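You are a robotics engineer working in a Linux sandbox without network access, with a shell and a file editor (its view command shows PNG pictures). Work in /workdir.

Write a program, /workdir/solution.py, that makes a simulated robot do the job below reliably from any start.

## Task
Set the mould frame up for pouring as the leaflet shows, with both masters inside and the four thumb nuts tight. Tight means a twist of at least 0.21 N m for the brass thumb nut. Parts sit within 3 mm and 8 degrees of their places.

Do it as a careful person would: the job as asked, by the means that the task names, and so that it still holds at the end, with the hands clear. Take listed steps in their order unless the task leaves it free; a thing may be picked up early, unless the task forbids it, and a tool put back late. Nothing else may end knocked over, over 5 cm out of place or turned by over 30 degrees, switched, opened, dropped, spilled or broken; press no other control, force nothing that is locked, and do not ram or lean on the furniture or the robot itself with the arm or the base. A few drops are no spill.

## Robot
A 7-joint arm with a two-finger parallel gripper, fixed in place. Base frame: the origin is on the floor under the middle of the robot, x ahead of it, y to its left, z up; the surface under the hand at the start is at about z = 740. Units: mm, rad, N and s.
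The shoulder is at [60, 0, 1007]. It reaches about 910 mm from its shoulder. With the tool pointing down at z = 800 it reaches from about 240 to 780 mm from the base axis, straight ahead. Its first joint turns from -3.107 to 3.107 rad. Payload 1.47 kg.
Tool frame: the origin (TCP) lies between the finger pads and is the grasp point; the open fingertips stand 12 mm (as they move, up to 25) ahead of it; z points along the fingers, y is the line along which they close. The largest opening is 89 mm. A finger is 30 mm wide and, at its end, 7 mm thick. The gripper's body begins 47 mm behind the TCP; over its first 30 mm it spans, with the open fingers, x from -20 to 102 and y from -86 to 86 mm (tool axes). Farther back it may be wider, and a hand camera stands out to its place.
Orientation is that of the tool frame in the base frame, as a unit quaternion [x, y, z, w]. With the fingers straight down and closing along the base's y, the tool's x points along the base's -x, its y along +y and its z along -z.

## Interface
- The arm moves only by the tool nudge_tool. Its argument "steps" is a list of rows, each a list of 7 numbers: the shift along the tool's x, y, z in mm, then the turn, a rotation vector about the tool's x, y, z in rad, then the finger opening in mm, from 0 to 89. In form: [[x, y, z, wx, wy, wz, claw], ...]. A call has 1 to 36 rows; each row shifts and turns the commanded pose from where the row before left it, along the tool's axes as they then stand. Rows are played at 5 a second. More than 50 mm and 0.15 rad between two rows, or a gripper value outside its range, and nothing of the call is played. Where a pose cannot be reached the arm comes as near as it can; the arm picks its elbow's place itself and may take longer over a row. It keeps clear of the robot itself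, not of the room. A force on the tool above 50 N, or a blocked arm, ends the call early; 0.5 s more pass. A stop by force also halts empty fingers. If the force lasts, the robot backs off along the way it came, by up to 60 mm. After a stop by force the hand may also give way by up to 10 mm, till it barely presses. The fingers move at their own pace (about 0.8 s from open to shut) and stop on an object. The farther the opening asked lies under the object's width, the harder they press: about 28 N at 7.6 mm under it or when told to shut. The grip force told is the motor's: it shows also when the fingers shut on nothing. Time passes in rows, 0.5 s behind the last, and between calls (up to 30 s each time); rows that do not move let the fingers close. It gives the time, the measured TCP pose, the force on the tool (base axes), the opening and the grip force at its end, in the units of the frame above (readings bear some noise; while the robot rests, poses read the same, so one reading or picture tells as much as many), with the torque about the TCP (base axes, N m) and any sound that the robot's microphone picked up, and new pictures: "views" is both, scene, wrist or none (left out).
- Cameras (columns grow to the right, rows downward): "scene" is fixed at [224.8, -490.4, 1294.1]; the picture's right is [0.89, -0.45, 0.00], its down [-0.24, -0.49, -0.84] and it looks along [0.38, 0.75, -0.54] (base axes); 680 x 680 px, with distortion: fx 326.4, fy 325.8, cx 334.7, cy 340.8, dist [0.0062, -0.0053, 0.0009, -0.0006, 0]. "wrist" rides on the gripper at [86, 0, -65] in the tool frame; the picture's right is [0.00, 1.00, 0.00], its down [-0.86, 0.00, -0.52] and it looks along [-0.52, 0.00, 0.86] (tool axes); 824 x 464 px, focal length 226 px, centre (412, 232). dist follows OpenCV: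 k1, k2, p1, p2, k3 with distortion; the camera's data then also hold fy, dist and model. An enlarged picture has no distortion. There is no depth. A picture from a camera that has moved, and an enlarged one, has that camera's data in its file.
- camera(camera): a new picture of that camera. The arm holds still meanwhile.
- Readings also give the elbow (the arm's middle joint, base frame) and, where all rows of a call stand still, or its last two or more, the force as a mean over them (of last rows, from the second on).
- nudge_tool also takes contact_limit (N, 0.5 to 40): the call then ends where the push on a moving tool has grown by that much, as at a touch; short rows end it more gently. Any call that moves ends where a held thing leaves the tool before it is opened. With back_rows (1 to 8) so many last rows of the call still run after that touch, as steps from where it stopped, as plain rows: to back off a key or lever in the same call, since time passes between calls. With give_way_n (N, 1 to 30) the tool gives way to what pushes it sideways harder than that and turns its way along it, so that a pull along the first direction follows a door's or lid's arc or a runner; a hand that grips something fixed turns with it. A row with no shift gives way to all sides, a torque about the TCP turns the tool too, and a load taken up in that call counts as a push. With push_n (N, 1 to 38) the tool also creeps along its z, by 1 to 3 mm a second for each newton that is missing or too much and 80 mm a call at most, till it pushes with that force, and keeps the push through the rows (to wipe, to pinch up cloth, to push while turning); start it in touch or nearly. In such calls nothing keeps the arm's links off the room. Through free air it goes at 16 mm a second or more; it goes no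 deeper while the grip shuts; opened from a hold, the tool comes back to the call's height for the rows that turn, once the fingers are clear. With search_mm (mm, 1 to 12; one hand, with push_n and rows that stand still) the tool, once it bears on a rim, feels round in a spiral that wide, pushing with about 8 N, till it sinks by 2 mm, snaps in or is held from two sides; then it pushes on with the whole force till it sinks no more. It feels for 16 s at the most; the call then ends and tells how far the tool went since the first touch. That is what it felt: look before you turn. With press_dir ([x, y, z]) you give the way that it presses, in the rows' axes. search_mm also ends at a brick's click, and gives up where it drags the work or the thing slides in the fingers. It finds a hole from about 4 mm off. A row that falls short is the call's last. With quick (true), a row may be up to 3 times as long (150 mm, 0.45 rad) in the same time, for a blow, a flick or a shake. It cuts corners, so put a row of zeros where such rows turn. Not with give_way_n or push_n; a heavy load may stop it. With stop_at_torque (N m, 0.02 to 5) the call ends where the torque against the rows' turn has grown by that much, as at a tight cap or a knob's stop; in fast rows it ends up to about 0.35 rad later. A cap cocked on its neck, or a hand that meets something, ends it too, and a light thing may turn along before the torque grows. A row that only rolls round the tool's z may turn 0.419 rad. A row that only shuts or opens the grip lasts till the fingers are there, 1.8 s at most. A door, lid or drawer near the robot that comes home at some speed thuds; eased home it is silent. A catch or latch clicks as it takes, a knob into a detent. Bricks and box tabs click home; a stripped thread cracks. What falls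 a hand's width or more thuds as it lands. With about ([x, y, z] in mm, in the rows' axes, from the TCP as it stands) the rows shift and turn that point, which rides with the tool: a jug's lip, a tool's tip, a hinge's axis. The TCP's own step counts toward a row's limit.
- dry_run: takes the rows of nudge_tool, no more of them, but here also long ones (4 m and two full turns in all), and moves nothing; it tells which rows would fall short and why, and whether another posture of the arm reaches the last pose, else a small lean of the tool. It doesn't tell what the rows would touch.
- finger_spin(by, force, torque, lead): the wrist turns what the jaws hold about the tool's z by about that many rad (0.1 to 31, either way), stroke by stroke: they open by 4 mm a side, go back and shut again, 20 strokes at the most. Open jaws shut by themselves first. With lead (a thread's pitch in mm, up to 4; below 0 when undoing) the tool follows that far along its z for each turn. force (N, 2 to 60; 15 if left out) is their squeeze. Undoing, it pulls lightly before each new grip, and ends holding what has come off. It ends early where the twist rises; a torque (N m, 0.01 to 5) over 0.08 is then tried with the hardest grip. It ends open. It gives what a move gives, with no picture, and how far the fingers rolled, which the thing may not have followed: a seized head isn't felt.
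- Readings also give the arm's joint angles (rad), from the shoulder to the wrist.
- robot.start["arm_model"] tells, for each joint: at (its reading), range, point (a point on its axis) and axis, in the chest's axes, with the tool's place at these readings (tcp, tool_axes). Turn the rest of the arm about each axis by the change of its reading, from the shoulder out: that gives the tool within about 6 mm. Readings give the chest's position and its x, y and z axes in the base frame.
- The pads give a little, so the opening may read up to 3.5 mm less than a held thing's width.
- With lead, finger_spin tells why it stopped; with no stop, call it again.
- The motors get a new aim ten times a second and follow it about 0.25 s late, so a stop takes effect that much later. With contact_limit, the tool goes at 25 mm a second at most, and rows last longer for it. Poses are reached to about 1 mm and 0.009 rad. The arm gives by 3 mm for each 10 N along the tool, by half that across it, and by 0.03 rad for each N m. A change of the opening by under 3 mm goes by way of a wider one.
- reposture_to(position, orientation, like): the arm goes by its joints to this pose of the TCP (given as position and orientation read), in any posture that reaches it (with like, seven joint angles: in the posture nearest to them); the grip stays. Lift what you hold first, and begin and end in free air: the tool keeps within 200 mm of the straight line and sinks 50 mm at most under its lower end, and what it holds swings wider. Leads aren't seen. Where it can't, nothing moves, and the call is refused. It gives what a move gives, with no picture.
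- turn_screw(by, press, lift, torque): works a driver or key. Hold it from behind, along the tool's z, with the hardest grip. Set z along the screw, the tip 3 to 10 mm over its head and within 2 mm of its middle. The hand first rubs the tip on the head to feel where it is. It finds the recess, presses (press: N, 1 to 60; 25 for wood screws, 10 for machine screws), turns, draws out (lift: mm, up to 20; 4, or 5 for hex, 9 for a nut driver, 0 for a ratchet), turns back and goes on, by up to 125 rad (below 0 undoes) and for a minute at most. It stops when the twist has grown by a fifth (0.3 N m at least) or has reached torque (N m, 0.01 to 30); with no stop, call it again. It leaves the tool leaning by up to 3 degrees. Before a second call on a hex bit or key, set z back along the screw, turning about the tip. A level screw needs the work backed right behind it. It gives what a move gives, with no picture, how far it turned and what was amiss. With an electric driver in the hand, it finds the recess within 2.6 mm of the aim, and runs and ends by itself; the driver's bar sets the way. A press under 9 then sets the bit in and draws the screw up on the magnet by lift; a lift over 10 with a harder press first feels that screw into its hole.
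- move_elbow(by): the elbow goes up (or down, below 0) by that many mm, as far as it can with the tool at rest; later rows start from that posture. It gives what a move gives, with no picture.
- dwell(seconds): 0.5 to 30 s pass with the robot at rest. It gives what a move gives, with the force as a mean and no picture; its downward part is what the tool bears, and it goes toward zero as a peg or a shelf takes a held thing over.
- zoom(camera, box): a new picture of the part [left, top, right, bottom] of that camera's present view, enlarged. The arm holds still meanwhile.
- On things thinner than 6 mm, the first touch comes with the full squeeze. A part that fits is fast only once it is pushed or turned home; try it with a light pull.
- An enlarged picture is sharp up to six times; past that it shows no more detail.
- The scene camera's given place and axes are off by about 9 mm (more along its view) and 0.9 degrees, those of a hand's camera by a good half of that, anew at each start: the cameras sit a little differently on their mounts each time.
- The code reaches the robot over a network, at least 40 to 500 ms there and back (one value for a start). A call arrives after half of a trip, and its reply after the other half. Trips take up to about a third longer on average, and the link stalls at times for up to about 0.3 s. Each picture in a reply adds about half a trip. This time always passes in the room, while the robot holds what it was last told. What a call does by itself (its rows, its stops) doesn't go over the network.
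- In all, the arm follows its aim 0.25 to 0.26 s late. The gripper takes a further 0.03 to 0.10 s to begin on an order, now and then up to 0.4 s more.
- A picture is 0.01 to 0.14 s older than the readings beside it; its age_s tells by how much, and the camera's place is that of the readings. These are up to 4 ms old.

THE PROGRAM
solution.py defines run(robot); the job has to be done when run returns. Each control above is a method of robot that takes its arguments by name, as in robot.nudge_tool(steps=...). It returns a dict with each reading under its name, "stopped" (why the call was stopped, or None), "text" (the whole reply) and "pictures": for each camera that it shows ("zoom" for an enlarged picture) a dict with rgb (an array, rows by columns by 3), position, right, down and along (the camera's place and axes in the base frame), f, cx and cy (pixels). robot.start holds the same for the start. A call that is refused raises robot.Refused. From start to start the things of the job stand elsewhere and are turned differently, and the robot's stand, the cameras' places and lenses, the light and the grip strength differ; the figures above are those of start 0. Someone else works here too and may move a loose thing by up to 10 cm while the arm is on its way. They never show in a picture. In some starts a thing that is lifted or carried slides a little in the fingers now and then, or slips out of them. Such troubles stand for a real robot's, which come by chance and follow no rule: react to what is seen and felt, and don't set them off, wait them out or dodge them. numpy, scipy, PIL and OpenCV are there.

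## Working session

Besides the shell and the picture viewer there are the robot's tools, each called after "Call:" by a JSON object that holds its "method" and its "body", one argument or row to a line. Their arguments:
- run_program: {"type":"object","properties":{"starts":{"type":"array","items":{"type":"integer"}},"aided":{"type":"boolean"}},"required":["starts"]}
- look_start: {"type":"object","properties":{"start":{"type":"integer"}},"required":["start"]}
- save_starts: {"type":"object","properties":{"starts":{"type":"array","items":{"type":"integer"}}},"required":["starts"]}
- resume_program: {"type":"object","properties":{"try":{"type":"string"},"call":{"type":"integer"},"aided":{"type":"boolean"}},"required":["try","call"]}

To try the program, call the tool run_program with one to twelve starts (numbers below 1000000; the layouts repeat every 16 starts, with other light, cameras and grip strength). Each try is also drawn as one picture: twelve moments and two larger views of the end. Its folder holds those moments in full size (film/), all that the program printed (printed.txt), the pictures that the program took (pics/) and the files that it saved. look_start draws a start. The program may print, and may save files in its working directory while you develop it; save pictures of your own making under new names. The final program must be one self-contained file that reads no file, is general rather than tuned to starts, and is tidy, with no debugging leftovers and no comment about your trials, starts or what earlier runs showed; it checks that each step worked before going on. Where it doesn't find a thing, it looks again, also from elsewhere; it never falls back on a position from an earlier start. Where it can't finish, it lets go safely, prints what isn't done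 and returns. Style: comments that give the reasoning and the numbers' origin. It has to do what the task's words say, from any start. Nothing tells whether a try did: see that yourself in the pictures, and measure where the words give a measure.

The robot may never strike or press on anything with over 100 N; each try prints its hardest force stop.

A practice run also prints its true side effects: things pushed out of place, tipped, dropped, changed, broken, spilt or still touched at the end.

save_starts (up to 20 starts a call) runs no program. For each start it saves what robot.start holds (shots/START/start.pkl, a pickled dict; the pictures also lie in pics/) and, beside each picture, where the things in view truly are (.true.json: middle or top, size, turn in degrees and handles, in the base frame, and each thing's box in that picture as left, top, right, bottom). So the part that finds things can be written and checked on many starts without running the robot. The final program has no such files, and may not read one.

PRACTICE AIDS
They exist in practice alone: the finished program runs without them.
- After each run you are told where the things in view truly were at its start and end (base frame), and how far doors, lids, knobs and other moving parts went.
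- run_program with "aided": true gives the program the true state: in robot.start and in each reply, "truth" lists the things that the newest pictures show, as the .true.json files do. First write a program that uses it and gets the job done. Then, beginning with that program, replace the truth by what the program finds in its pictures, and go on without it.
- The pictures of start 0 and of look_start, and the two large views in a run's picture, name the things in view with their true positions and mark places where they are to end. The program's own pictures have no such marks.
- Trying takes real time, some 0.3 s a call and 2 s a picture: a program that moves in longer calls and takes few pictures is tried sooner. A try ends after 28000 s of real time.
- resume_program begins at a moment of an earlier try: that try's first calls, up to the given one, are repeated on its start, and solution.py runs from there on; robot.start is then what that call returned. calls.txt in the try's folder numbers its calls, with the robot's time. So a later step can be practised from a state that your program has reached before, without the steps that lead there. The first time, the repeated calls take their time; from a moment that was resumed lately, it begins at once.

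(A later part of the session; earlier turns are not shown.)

```bash
cd /workdir && wc -l dev/src/*.py && cat dev/build.sh
```

```text
   151 dev/src/a_head.py
   269 dev/src/b_parts.py
   198 dev/src/c_arm.py
    98 dev/src/d_view.py
   174 dev/src/e_fit.py
   311 dev/src/f_find.py
   235 dev/src/g_plan.py
   397 dev/src/h_bench.py
   445 dev/src/i_work.py
  2278 total
#!/bin/bash
# usage: build.sh [final | extra files...]
cd /workdir
cat dev/src/*.py > dev/sol.py
if [ "$1" = final ]; then cp dev/sol.py solution.py; else cat dev/sol.py "$@" dev/rec.py > solution.py; fi
echo 'DBG = print' >> dev/sol.py
python3 -m py_compile solution.py && wc -l solution.py
```

```bash
cd /workdir && cat dev/src/a_head.py dev/src/b_parts.py dev/src/c_arm.py
```

```text
"""Sets the mould frame up for pouring, in the leaflet's order.

Keys, masters, corner posts, short walls, long walls, top plate, thumb nuts, funnel.

All finding is done with the wrist camera, whose mount is first calibrated on the mould's floor. Things are found
roughly by colour in wide pictures, then to a few tenths of a millimetre by fitting their outline in enlarged ones.
Each part is looked at before the grasp, in the fingers and in its place. Units: mm, rad, N, s.
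"""
import collections
import contextlib
import functools
import itertools

import cv2
import numpy as np
from scipy.optimize import least_squares
from scipy.spatial import ConvexHull, cKDTree
from scipy.spatial.transform import Rotation

X, Y, Z = np.eye(3)
DEG = np.pi / 180


class Trouble(Exception):
    """A step did not work out; the text says which and how."""


# ---------------------------------------------------------------------------------------------------------------------
# Geometry
# ---------------------------------------------------------------------------------------------------------------------

def norm(v):
    return np.linalg.norm(v, axis=-1)


def unit(v):
    return v / np.maximum(norm(v), 1e-9)[..., None]


def wrap(angle, period=2 * np.pi):
    return (angle + period / 2) % period - period / 2


def turn(vector):
    return cv2.Rodrigues(np.asarray(vector, float))[0]


def turn_vector(matrix):
    return Rotation.from_matrix(matrix).as_rotvec()


def level(angle):
    """The horizontal unit vector with this heading."""
    return np.array([np.cos(angle), np.sin(angle), 0.0])


def heading(v):
    return np.arctan2(v[1], v[0])


class Pose:
    """A rigid frame: place p and axes R (as columns). Calling it takes points from that frame to its parent."""

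    def __init__(self, p=(0, 0, 0), R=np.eye(3)):
        self.p, self.R = np.array(p, float), np.array(R, float)

    def __call__(self, points):
        return np.asarray(points, float) @ self.R.T + self.p

    def __matmul__(self, other):
        return Pose(self(other.p), self.R @ other.R)

    def inv(self):
        return Pose(-self.p @ self.R, self.R.T)

    def shifted(self, by):
        return Pose(self.p + by, self.R)

    def turned(self, vector, about):
        R = turn(vector)
        return Pose(R @ (self.p - about) + about, R @ self.R)

    @property
    def yaw(self):
        return heading(self.R[:, 0])

    @property
    def lean(self):
        """The angle between its z axis and straight up."""
        return np.arccos(np.clip(self.R[2, 2], -1, 1))


def upright(p, yaw=0.0):
    return Pose(p, turn(Z * yaw))


def tool_axes(yaw, tilt=0.0):
    """Fingers down with the camera toward the heading yaw, then swung by tilt toward the camera's side."""
    return turn(Z * yaw) @ np.diag([1.0, -1.0, -1.0]) @ turn(Y * tilt)


def box(x, y, z):
    """The corners of a box; each extent is (from, to) or a half width."""
    return np.array(list(itertools.product(*[(-e, e) if np.isscalar(e) else e for e in (x, y, z)])), float)


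def lathe(*profile, sides=32):
    """The corners of a convex solid of revolution with this (radius, height) profile."""
    ring = np.array([level(a) for a in np.arange(sides) * 2 * np.pi / sides])
    return np.concatenate([ring * r + Z * h for r, h in profile])


class Solid:
    """A shape made of convex pieces, each given by its corners."""

    def __init__(self, *pieces):
        self.pieces = pieces
        self.hulls = [ConvexHull(piece) for piece in pieces]
        self.planes = [np.unique(hull.equations.round(5), axis=0) for hull in self.hulls]
        self.corners = np.concatenate(pieces)
        self.middle = (self.corners.min(0) + self.corners.max(0)) / 2
        self.size = np.ptp(self.corners, axis=0)

    def distances(self, points):
        """About how far the points are outside the solid; below 0 inside."""
        return np.min([(points @ planes[:, :3].T + planes[:, 3]).max(1) for planes in self.planes], axis=0)

    def hides(self, eye, points, margin=0.0):
        """Which points lie behind the solid, grown by margin, for this eye (all in the solid's frame)."""
        hidden = np.zeros(len(points), bool)
        for planes in self.planes:
            outside = planes[:, :3] @ eye + planes[:, 3] - margin
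            closing = (eye - points) @ planes[:, :3].T
            crossing = outside / np.where(abs(closing) < 1e-9, 1e-9, closing)
            enters = np.where(closing >= 0, crossing, 0).max(1)
            leaves = np.where(closing < 0, crossing, 1).min(1)
            hidden |= np.maximum(enters, 0) < np.minimum(leaves, 1)
        return hidden

    def skin(self, spacing):
        """Points that cover the surface, at most about this far apart."""
        points = []
        for piece, hull in zip(self.pieces, self.hulls):
            for a, b, c in piece[hull.simplices]:
                n = int(max(norm(b - a), norm(c - a), norm(c - b)) / spacing * 1.5) + 1
                i, j = np.nonzero(np.add.outer(np.arange(n + 1), np.arange(n + 1)) <= n)
                points.append(a + np.outer(i / n, b - a) + np.outer(j / n, c - a))
        points = np.concatenate([self.corners] + points)
        return points[np.unique(np.round(points / spacing * 1.3), axis=0, return_index=True)[1]]


# ---------------------------------------------------------------------------------------------------------------------
# The hand and the things of the job
# ---------------------------------------------------------------------------------------------------------------------

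def gripper_boxes(opening):
    """The hand as boxes (frame, half sizes) in the tool frame, measured in pictures of it from two sides."""
    tip, half = tip_reach(opening), opening / 2

    def block(x, y, z):
        corners = box(x, y, z)
        return Pose(corners.mean(0)), np.ptp(corners, axis=0) / 2

    def link(a, b, wide):
        a, b = np.array([0, *a]), np.array([0, *b])
        return Pose((a + b) / 2, turn(X * np.arctan2(*(b - a)[:0:-1]))), np.array([wide, norm(b - a) / 2 + 5, 6])

    boxes = [block(22, 52, (-190, -47)), block(38, 40, (-190, -70)),  # the oval body
             block((-57, -30), 25, (-120, -78)),  # connector
             block((66, 110), 16, (-102, -55)), block((30, 80), 6, (-125, -80)),  # camera and its bracket
             block(48, 48, (-300, -190))]  # wrist
    knuckle = np.array([52 + 0.3 * opening, -38 - 0.3 * opening])
    for side in (1, -1):
        inner, outer = (side * (half + 11), tip - 46), (side * (half + 26), tip - 61)
        boxes += [block(15.5, (side * half, side * (half + 7)), (tip - 39, tip)),  # pad
                  block(8, (side * (half + 7), side * (half + 13.5)), (tip - 46, tip - 8)),  # its backing
                  link(inner, (side * 20, -76), 14), link(inner, outer, 9), link(outer, knuckle * (side, 1), 9)]
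    return boxes


@functools.cache
def gripper_solid(opening):
    """What the hand's own camera can see of the hand."""
    boxes = gripper_boxes(opening)
    return Solid(*[frame(box(*half)) for frame, half in boxes[:1] + boxes[6:]])


def rim(height, depth, outlines=(), holes=(), spacing=3.0):
    """Points along the edges of a level face, the way out of the face at each, and how deep its side walls go.

    An outline is a list of corners with the face on its left; a hole is (x, y, radius).
    """
    points, outward = [], []
    for corners in outlines:
        corners = np.array([(*corner, height) for corner in corners], float)
        for a, b in zip(corners, np.roll(corners, -1, 0)):
            n = max(2, int(norm(b - a) / spacing))
            points += [a + (b - a) * (i + 1) / (n + 1) for i in range(n)]
            outward += [np.cross(unit(b - a), Z)] * n
    for x, y, radius in holes:
        n = max(16, int(2 * np.pi * radius / spacing))
        for angle in np.arange(n) * 2 * np.pi / n:
            points.append((x, y, height) + radius * level(angle))
            outward.append(-level(angle))
    return np.array(points), np.array(outward), depth


def mirrored(*corners):
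    """The whole outline of a shape with two mirror lines, from its corners in the first quadrant."""
    half = list(corners) + [(-x, y) for x, y in corners[::-1]]
    return half + [(-x, -y) for x, y in half]


def chroma(colours):
    """Red and blue against green, as logarithms: these don't change with the brightness."""
    logs = np.log(colours + 6.0)
    return logs[..., 0] - logs[..., 1], logs[..., 2] - logs[..., 1]


def ramp(value, zero, one):
    return np.clip((value - zero) / (one - zero), 0, 1)


def tinted(*tints, strictness=1.0):
    """A function that tells how much colours lean from grey toward one of these (red, blue) chromas, from 0 to 1."""
    def likeness(colours):
        red, blue = chroma(colours)
        leans = [(red * r + blue * b - strictness * abs(red * b - blue * r)) / (r * r + b * b) for r, b in tints]
        return ramp(np.max(leans, axis=0), 0.25, 0.55)
    return likeness


def black(colours):
    red, blue = chroma(colours)
    return ramp(colours.max(-1), 115, 75) * ramp(np.hypot(red + 0.03, blue - 0.1), 0.35, 0.2)


def anodised(colours):
    """Black, or the grey of a black face that mirrors the lamp; that is bluer than a shadow on the mat."""
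    red, blue = chroma(colours)
    sheen = ramp(colours.max(-1), 145, 125) * ramp(np.hypot(red + 0.01, blue - 0.17), 0.11, 0.06)
    return np.maximum(black(colours), sheen)


def acrylic(colours):
    """The clear walls take about a seventh of the red out of what lies behind them."""
    red, blue = chroma(colours)
    return ramp(red + 0.3 * blue, -0.04, -0.085) * ramp(red, -0.42, -0.3) * ramp(abs(blue - 0.1), 0.16, 0.12)


def either_way(*axes):
    return np.array([sign * axis for axis in axes for sign in (1, -1)])


def round_stances(tilt):
    """A round part stands on its foot, lies at this tilt, or is upside down."""
    return [Z[None], lathe((np.sin(tilt * DEG), np.cos(tilt * DEG)), sides=120), -Z[None]]


class Kind:
    """A sort of thing. Its frame has the origin under its middle and z up, as it stands in the mould."""

    count = 1
    period = 0.0  # it looks the same when turned by this; 0 if it is round
    rim = None  # the edges to fit, if not the silhouette
    samples = 140  # points on its silhouette
    distinct = 0.8  # how much it speaks against an edge that the far side has the thing's colour too
    good = 0.5  # the least quality of a fit that counts as seeing it
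    marks = ()  # heights at which it shows its colour to the survey
    width = 0.0  # where the fingers take it by its sides
    tips = 0.0  # how high on it the fingertips stand in a straight grip
    waist = 0.0  # the height at which a slanting grip takes it
    corner = 0.0  # how far from its middle, along x, such a grip may take it too
    across = 0.0  # the heading of the pads on it
    straddle = 2.0  # the opening at which the fingertips rest on its top
    stances = ()  # the ways to set it down, best first: for each, the directions in it that may then point up

    def __init__(self, name, solid, likeness, **more):
        self.name, self.solid, self.likeness, self.mark_likeness = name, solid, likeness, likeness
        self.radius, self.height = norm(solid.corners[:, :2]).max(), solid.corners[:, 2].max()
        self.sure = more.get("good", self.good) + 0.15  # the same where a shadow might pass for it
        self.__dict__.update(more)

    def skin(self):
        return self.solid.skin(np.clip(self.radius / 20, 3, 10))

    @property
    def core(self):
        """Points well inside it."""
        return np.concatenate([0.6 * piece + 0.4 * piece.mean(0) for piece in self.solid.pieces])

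    @property
    def girth(self):
        """About how high it is when it has fallen over."""
        return min(self.width, self.height)

    def turns(self, step=10 * DEG):
        return np.arange(0, 2 * np.pi - 0.01, self.period or step)

    def centred(self, middle, R):
        return Pose(middle - R @ self.solid.middle, R)

    def resting(self, spot, R):
        """Its pose when it lies with these axes on level ground, with its middle over this spot."""
        return Pose(spot - R @ self.solid.middle * (1, 1, 0) - Z * (self.solid.corners @ R[2]).min(), R)


def toppled(R, stance):
    """A part's axes turned the shortest way into this stance."""
    up = R @ stance[np.argmax(stance @ R[2])] + 1e-6 * X
    return turn(unit(np.cross(up, Z)) * np.arctan2(norm(up[:2]), up[2])) @ R


# Sizes and colours were measured in calibrated, enlarged pictures of the parts; white paper has a brightness of 200.
TABLE = 740.0
SEAT, FLOOR_TOP, PLATE_SEAT, PLATE_TOP, ROD_TOP = 16.5, 24.0, 76.5, 84.5, 97.0  # heights in the mould frame
RODS = [(x, y) for x in (-65, 65) for y in (-50, 50)]
KEY_HOLES = [(x, y) for x in (-40, 40) for y in (-30, 30)]
FLOOR_HOLES = [(x, y, 5.5) for x, y in KEY_HOLES] + [(-22, 0, 12.5), (24, 0, 9.5)]
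RACK_SLOTS, RACK_FLOOR = (np.arange(4) - 1.5) * 36.7, 8.0
LEAFLET_SLOPE = 60 * DEG
BOARD = Pose(R=turn(-Y * LEAFLET_SLOPE))  # the leaflet's board on its stand
ROOM_WALL = 190.0  # behind the leaflet's foot, less 10 mm in case the stand is askew

FLOOR = Kind("mould floor", Solid(box(61.9, 46.9, (SEAT, FLOOR_TOP))), None,
             rim=rim(FLOOR_TOP, 8, [mirrored((61.9, 38.4), (53.4, 38.4), (53.4, 46.9))], FLOOR_HOLES))
BASE = Kind("mould frame base", Solid(box(85, 70, (0, SEAT)), *FLOOR.solid.pieces,
                                      *[lathe((3, SEAT), (3, ROD_TOP), sides=8) + (*rod, 0) for rod in RODS]), None)
LEAFLET_BOARD = Kind("leaflet", Solid(box((7, 307), 210, (-3, 0))), None,
                     rim=rim(0, 0, [[(7, -210), (307, -210), (307, 210), (7, 210)]], spacing=10))
LEAFLET = Kind("leaflet", Solid(np.r_[box((-3, 7), 210, 0), box((153, 163), 210, (270, 270))],  # board
                                np.r_[box((0, 200), 135, 0), box((153, 170), 135, (270, 270))],  # its props
                                box((0, 200), 210, (0, 5))), None)  # foot

WOOD = tinted((0.23, -0.33))
RACK = Kind("rack", Solid(box(44.5, 70.5, (0, RACK_FLOOR)),
                          *[box(44.5, 3, (0, 20)) + Y * (slot + side) for slot in RACK_SLOTS for side in (-6.3, 6.3)]),
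            WOOD, samples=300, mark_likeness=acrylic, marks=(22, 40, 62))  # the survey finds it by its walls
CRADLE = Kind("cradle", Solid(*[box(6, 70, (0, 14)) + X * x for x in (-43, 43)],
                              *[box(37, 6, (0, 8)) + Y * y for y in (-59, 59)]), WOOD)
BLOCK = Kind("wooden block", Solid(box(20, 20, (0, 30))), WOOD, period=np.pi / 2, marks=(10, 25), good=0.4)

KEY = Kind("blue key", Solid(lathe((4.5, 0), (5, 0.6), (5, 8)), lathe((6.9, 8), (6.9, 18.9), (5.7, 20.6), (3, 22))),
           tinted((-0.41, 0.46)), count=4, marks=(10, 17), width=14, tips=10.2, waist=14, stances=round_stances(90))
TOADSTOOL = Kind("toadstool master", Solid(lathe((11.8, 0), (11.8, 8), (12.7, 14), (10, 28)),
                                           lathe((16.2, 28.3), (16.2, 31.3), (12.5, 38), (7.1, 42), (2, 44.5))),
                 tinted((0.7, -0.07), (0.1, -0.25)), mark_likeness=tinted((0.7, -0.07)), marks=(32, 38),
                 width=33, tips=23.5, waist=30, good=0.25, stances=round_stances(81))
ACORN = Kind("acorn master", Solid(lathe((8.8, 0), (8.8, 10)), lathe((11.8, 10), (14, 15), (13.8, 20)),
                                   lathe((12.6, 20), (12.6, 31), (10.3, 36), (6, 40), (1, 44))),
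             tinted((0.3, -0.52), (0.35, -0.2)), marks=(25, 35), width=25.2, tips=23.5, waist=28,
             stances=round_stances(101))
POST = Kind("corner post", Solid(box(5.4, 5.4, (0, 60)), *[box(3.9, 3.9, (0, 60)) + (x, y, 0)
                                                           for x in (-7.05, 7.05) for y in (-7.05, 7.05)]),
            anodised, mark_likeness=black, count=4, period=np.pi / 2, marks=(10, 30, 52), width=22, tips=33, waist=48,
            good=0.35, straddle=14, stances=[either_way(Z), either_way(X, Y)], distinct=0.4)  # shadows are black too
WALLS = SHORT_WALL, LONG_WALL = [
    Kind(name, Solid(box(half, 2.5, (0, 59))), acrylic, count=2, period=np.pi, samples=400, width=5, tips=37, waist=48,
         corner=half - 20, good=0.35, stances=[either_way(Z), either_way(X), either_way(Y)])
    for name, half in (("short wall", 44), ("long wall", 59))]
PLATE = Kind("top plate", Solid(box(12, 37, (0, 8)), *[box(13, 37, (0, 8)) + X * x for x in (-65, 65)],
                                *[box(78, 13, (0, 8)) + Y * y for y in (-50, 50)]),
             tinted((-1.0, 0.1)), period=np.pi, width=24, tips=-4, waist=4, across=np.pi / 2,
             marks=(20,), stances=[either_way(Z)],
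             rim=rim(8, 8, [mirrored((78, 63))] + [np.array(mirrored((20, 37))[::-1]) + (x, 0) for x in (-32, 32)],
                     [(*rod, 4.1) for rod in RODS] + [(0, 0, 5.7)]))
NUT = Kind("thumb nut", Solid(lathe((7, 0), (7, 4.3)), lathe((13.7, 4.3), (13.7, 13.4))),
           tinted((0.21, -0.92), strictness=1.5), count=4, marks=(7, 12), width=27.5, tips=3.5, waist=8.5, good=0.4,
           sure=0.45, stances=round_stances(90),
           rim=rim(13.4, 9, [[13.7 * level(a)[:2] for a in np.arange(24) * 15 * DEG]], [(0, 0, 3.5)]))
ROD_TIP = Kind("rod", Solid(lathe((3, 0), (3, 11.5), (2.2, 12.5), sides=16)),
               lambda colours: 1 - PLATE.likeness(colours))
FUNNEL = Kind("funnel", Solid(lathe((5, 0), (5, 19)), lathe((8.3, 19), (8.3, 23)),
                              lathe((8.3, 23), (20, 39.6), (20, 49.7))),
              tinted((0.75, -1.05), (0.42, -0.4)), mark_likeness=tinted((0.75, -1.05)), marks=(35, 45),
              width=39.5, tips=36, waist=44.5, good=0.35, straddle=28, stances=round_stances(69))


class Thing:
    """Something on the table or in the mould, where it was last seen."""

    def __init__(self, kind, pose, stray=False):
        self.kind, self.pose = kind, pose
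        self.stray = stray  # it has been dropped or moved
        self.width = kind.width  # between the pads, while it is held

    @property
    def middle(self):
        return self.pose(self.kind.solid.middle)

    @property
    def surroundings(self):
        """The corners of a box round it with 6 mm to spare, to aim an enlarged picture at."""
        return self.pose(self.kind.solid.middle + box(*(self.kind.solid.size / 2 + 6)))

    @property
    def skin(self):
        return self.pose(self.kind.skin)

    @property
    def top(self):
        return self.pose(self.kind.solid.corners)[:, 2].max()

    def alike_poses(self):
        """Its pose, and that with its other end taken for the top if both ends are alike; none that is upside down."""
        if len(self.kind.stances[0]) == 1:
            return [self.pose]
        poses = self.pose, self.kind.centred(self.middle, self.pose.R * (1, -1, -1))
        return [pose for pose in poses if pose.lean < 110 * DEG]

    def distances(self, points):
        return self.kind.solid.distances(self.pose.inv()(points))

    def covers(self, spot):
        """Whether it stands over or under this spot."""
        back = self.pose.inv()
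        return Solid(self.kind.solid.corners).hides(back(spot + 500 * Z), back(spot[None] - 200 * Z))[0]


# ---------------------------------------------------------------------------------------------------------------------
# The arm
# ---------------------------------------------------------------------------------------------------------------------

SHOULDER = np.array([60.0, 0.0, 1007.0])
SHUT, WIDE_OPEN = 2.0, 89.0
ROLL_LIMIT = 2.9  # the last joint ends at 3.05 rad either way
STRETCH = 648.0  # upper arm and forearm together, by the arm model


def tip_reach(opening):
    """How far the fingertips stand ahead of the TCP: 12 mm when wide open, and they swing on 55 mm links."""
    return np.sqrt(55.0 ** 2 - (opening / 2 - 9.0) ** 2) - 30.0


def bearing(p):
    return heading(p - SHOULDER)


def forearm_axes(wrist):
    """The forearm's axes, z along it, when it ends at this point with the elbow up.

    By the arm model it is 298 mm to the elbow and 351 on to the wrist, 12.75 degrees off the forearm's axis.
    """
    far = norm(wrist - SHOULDER)
    slope = np.arccos((wrist - SHOULDER)[2] / far) + np.arccos(min((far ** 2 + 351 ** 2 - 298 ** 2) / (702 * far), 1))
    return turn(Z * bearing(wrist)) @ turn(Y * (slope + 12.75 * DEG))


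def wrist_point(tool, rounds=0):
    """Where the forearm ends: by the arm model 247 mm behind the TCP and 76 mm off the tool's axis, robot side.

    With the hand askew, that offset swings round with the forearm; each round takes that into account more closely.
    """
    ahead = tool.R[:, 2]
    behind = tool.p - 247 * ahead
    side = level(bearing(behind))
    for k in range(rounds + 1):
        out = forearm_axes(behind - 76 * side)[:, 2] if k else side
        out = unit(out - ahead * (out @ ahead))
        side = out * np.sign(out @ side)
    return behind - 76 * side


def roll_and_swing(tool):
    """The tool's orientation as the wrist's roll (0: camera away from the robot) and a swing from straight down.

    Both are taken in axes that turn with the arm, x pointing away from the robot.
    """
    R = turn(-Z * bearing(tool.p)) @ tool.R
    axis = np.cross(-Z, R[:, 2])
    swing = unit(axis) * np.arctan2(norm(axis), -R[2, 2])
    return heading(turn(-swing) @ R[:, 0]), swing


def rolled_and_swung(p, roll, swing):
    return Pose(p, turn(Z * bearing(p)) @ turn(swing) @ tool_axes(roll))


def wrist_angles(tool):
    """About what the last three joints read in this pose, with the elbow up and the hand bent forward."""
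    R, roll = forearm_axes(wrist_point(tool)).T @ tool.R, roll_and_swing(tool)[0]
    return heading(R[:, 2]), np.arccos(min(R[2, 2], 1)), wrap(roll - heading(R[2])) - roll


def bent_back(tool):
    """Whether the hand slants so far outward that it has passed the line of the forearm."""
    return abs(wrist_angles(tool)[0]) > 145 * DEG


def roll_used(tool):
    roll = abs(roll_and_swing(tool)[0])
    return roll if bent_back(tool) else max(roll, abs(wrist_angles(tool)[2]))


def in_reach(tool):
    """Whether the arm can take this pose.

    With the wrist under 165 mm from the shoulder, the elbow folds up. With the hand nearly in line with the forearm,
    or past it and askew, the wrist swings round into its stops.
    """
    wrist = wrist_point(tool) - SHOULDER
    if not (165 < norm(wrist) < STRETCH and norm(wrist[:2]) > 110 and tool.lean > 110 * DEG):
        return False
    twist, bend, _ = wrist_angles(tool)
    return bend > 0.22 and (abs(twist) < 115 * DEG or bent_back(tool) and bend < 1.5) and roll_used(tool) < ROLL_LIMIT


def withdrawn(tool, by):
    """The tool lifted by this much along its pads, so that these clear a part that leans between them."""
    up = Z - tool.R[:, 1] * tool.R[2, 1]
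    return tool.shifted(by * up / up[2])


def drawn_in(tool):
    """The tool drawn toward the robot by as much as the arm would be overstretched."""
    return tool.shifted(-1.1 * level(bearing(tool.p)) * max(0, norm(wrist_point(tool) - SHOULDER) - STRETCH))


def way_between(a, b, step=45.0):
    """Poses from a to b on a straight line, one for each row, with the wrist rolling the way that its joint allows."""
    (roll_a, swing_a), (roll_b, swing_b) = roll_and_swing(a), roll_and_swing(b)
    for n in itertools.count(max(1, int(np.ceil(norm(b.p - a.p) / step)), int(abs(roll_b - roll_a) / 0.2))):
        way = [a] + [rolled_and_swung(a.p + s * (b.p - a.p), roll_a + s * (roll_b - roll_a),
                                      swing_a + s * (swing_b - swing_a)) for s in np.arange(1, n + 1) / n]
        if all(np.trace(c.R.T @ d.R) > 1 + 2 * np.cos(0.145) for c, d in zip(way, way[1:])):
            return way[1:]


class Arm:
    """Moves the tool by its measured pose and keeps the latest readings."""

    def __init__(self, robot):
        self.robot = robot
        self.claw = WIDE_OPEN
        self.note(robot.start)

    def note(self, reply):
        self.reply = reply
        self.tool = Pose(reply["position"], Rotation.from_quat(reply["orientation"]).as_matrix())
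        self.force = np.array(reply.get("mean force", reply["force"]), float)
        self.width, self.angles = reply["grip_width"], np.array(reply["joint angles"])
        return reply["stopped"]

    def call(self, control, **arguments):
        """Works one of the robot's controls; returns why it was stopped, or None."""
        try:
            return self.note(getattr(self.robot, control)(**arguments))
        except self.robot.Refused as refusal:
            raise Trouble(f"the robot refused a call: {refusal}") from refusal

    def play(self, way, **options):
        """Runs the tool through these poses, a row for each; returns why it was stopped, or None."""
        rows = []
        for a, b in zip([self.tool] + way, way):
            step = a.inv() @ b
            rows.append([round(float(v), 5) for v in (*step.p, *turn_vector(step.R), self.claw)])
        for first in range(0, len(rows), 36):
            if self.call("nudge_tool", steps=rows[first:first + 36], **options):
                return self.reply["stopped"]
            if "push_n" not in options and norm(self.tool.p - way[:first + 36][-1].p) > 9:
                raise Trouble("the arm fell short of a pose")
        return None

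    def move(self, goal, step=45.0, **options):
        return self.play(way_between(self.tool, goal, step), **options)

    def press(self, way, force, **options):
        """Runs the tool through these poses while it pushes straight down with this force."""
        self.play(way, push_n=force, press_dir=(-self.tool.R[2]).tolist(), **options)

    def rest(self):
        self.call("dwell", seconds=0.5)

    def grip(self, opening):
        self.claw = float(np.clip(opening, 0, WIDE_OPEN))
        self.play([self.tool])

    def settle(self, goal, across=0.3, along=0.8, angle=0.004, tries=8, point=(0, 0, 0)):
        """Corrects the pose until this point of the tool is where the goal puts it.

        A move ends some 0.4 mm off at random, and the joints stick on corrections under 1 mm till these add up, so it
        takes a few tries to land within a fit's play.
        """
        for _ in range(tries):
            miss = goal(point) - self.tool(point)
            twist = norm(turn_vector(goal.R @ self.tool.R.T))
            if norm(miss[:2]) < across and abs(miss[2]) < along and twist < angle:
                break
            self.move(goal if twist > angle / 2 else self.tool.shifted(miss))

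    def lift_elbow(self):
        """The elbow drifts sideways over many moves, which uses up the wrist's roll; this brings it back up."""
        elbow = np.array(self.reply["elbow"]) - SHOULDER
        if abs(elbow @ level(bearing(wrist_point(self.tool)) + np.pi / 2)) > 75:
            self.call("move_elbow", by=150)

    def unwind(self, low, high):
        """Rolls the tool till the last joint is between these angles."""
        by = np.clip(self.angles[6], low, high) - self.angles[6]
        rolls = np.linspace(0, by, int(np.ceil(abs(by) / 0.14)) + 1)[1:]
        self.play([self.tool @ upright((0, 0, 0), roll) for roll in rolls])

    def reposture(self, goal, angles):
        """Goes by its joints to this pose and posture. It takes stages, as the robot refuses a long way at once."""
        way = way_between(self.tool, goal)
        stages = int(abs(angles - self.angles).max() / 0.7) + 1
        for k, like in enumerate(np.linspace(self.angles, angles, stages + 1)[1:], 1):
            pose = way[(len(way) - 1) * k // stages]
            if self.call("reposture_to", position=pose.p.tolist(), like=like.tolist(),
                         orientation=Rotation.from_matrix(pose.R).as_quat().tolist()):
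                raise Trouble("the arm was stopped on its way: " + self.reply["stopped"])

    def wound_up(self):
        """Whether the upper arm or the forearm is twisted by more than about a quarter turn."""
        return abs(self.angles[2]) > 1.7 or abs(self.angles[4]) > 2
```

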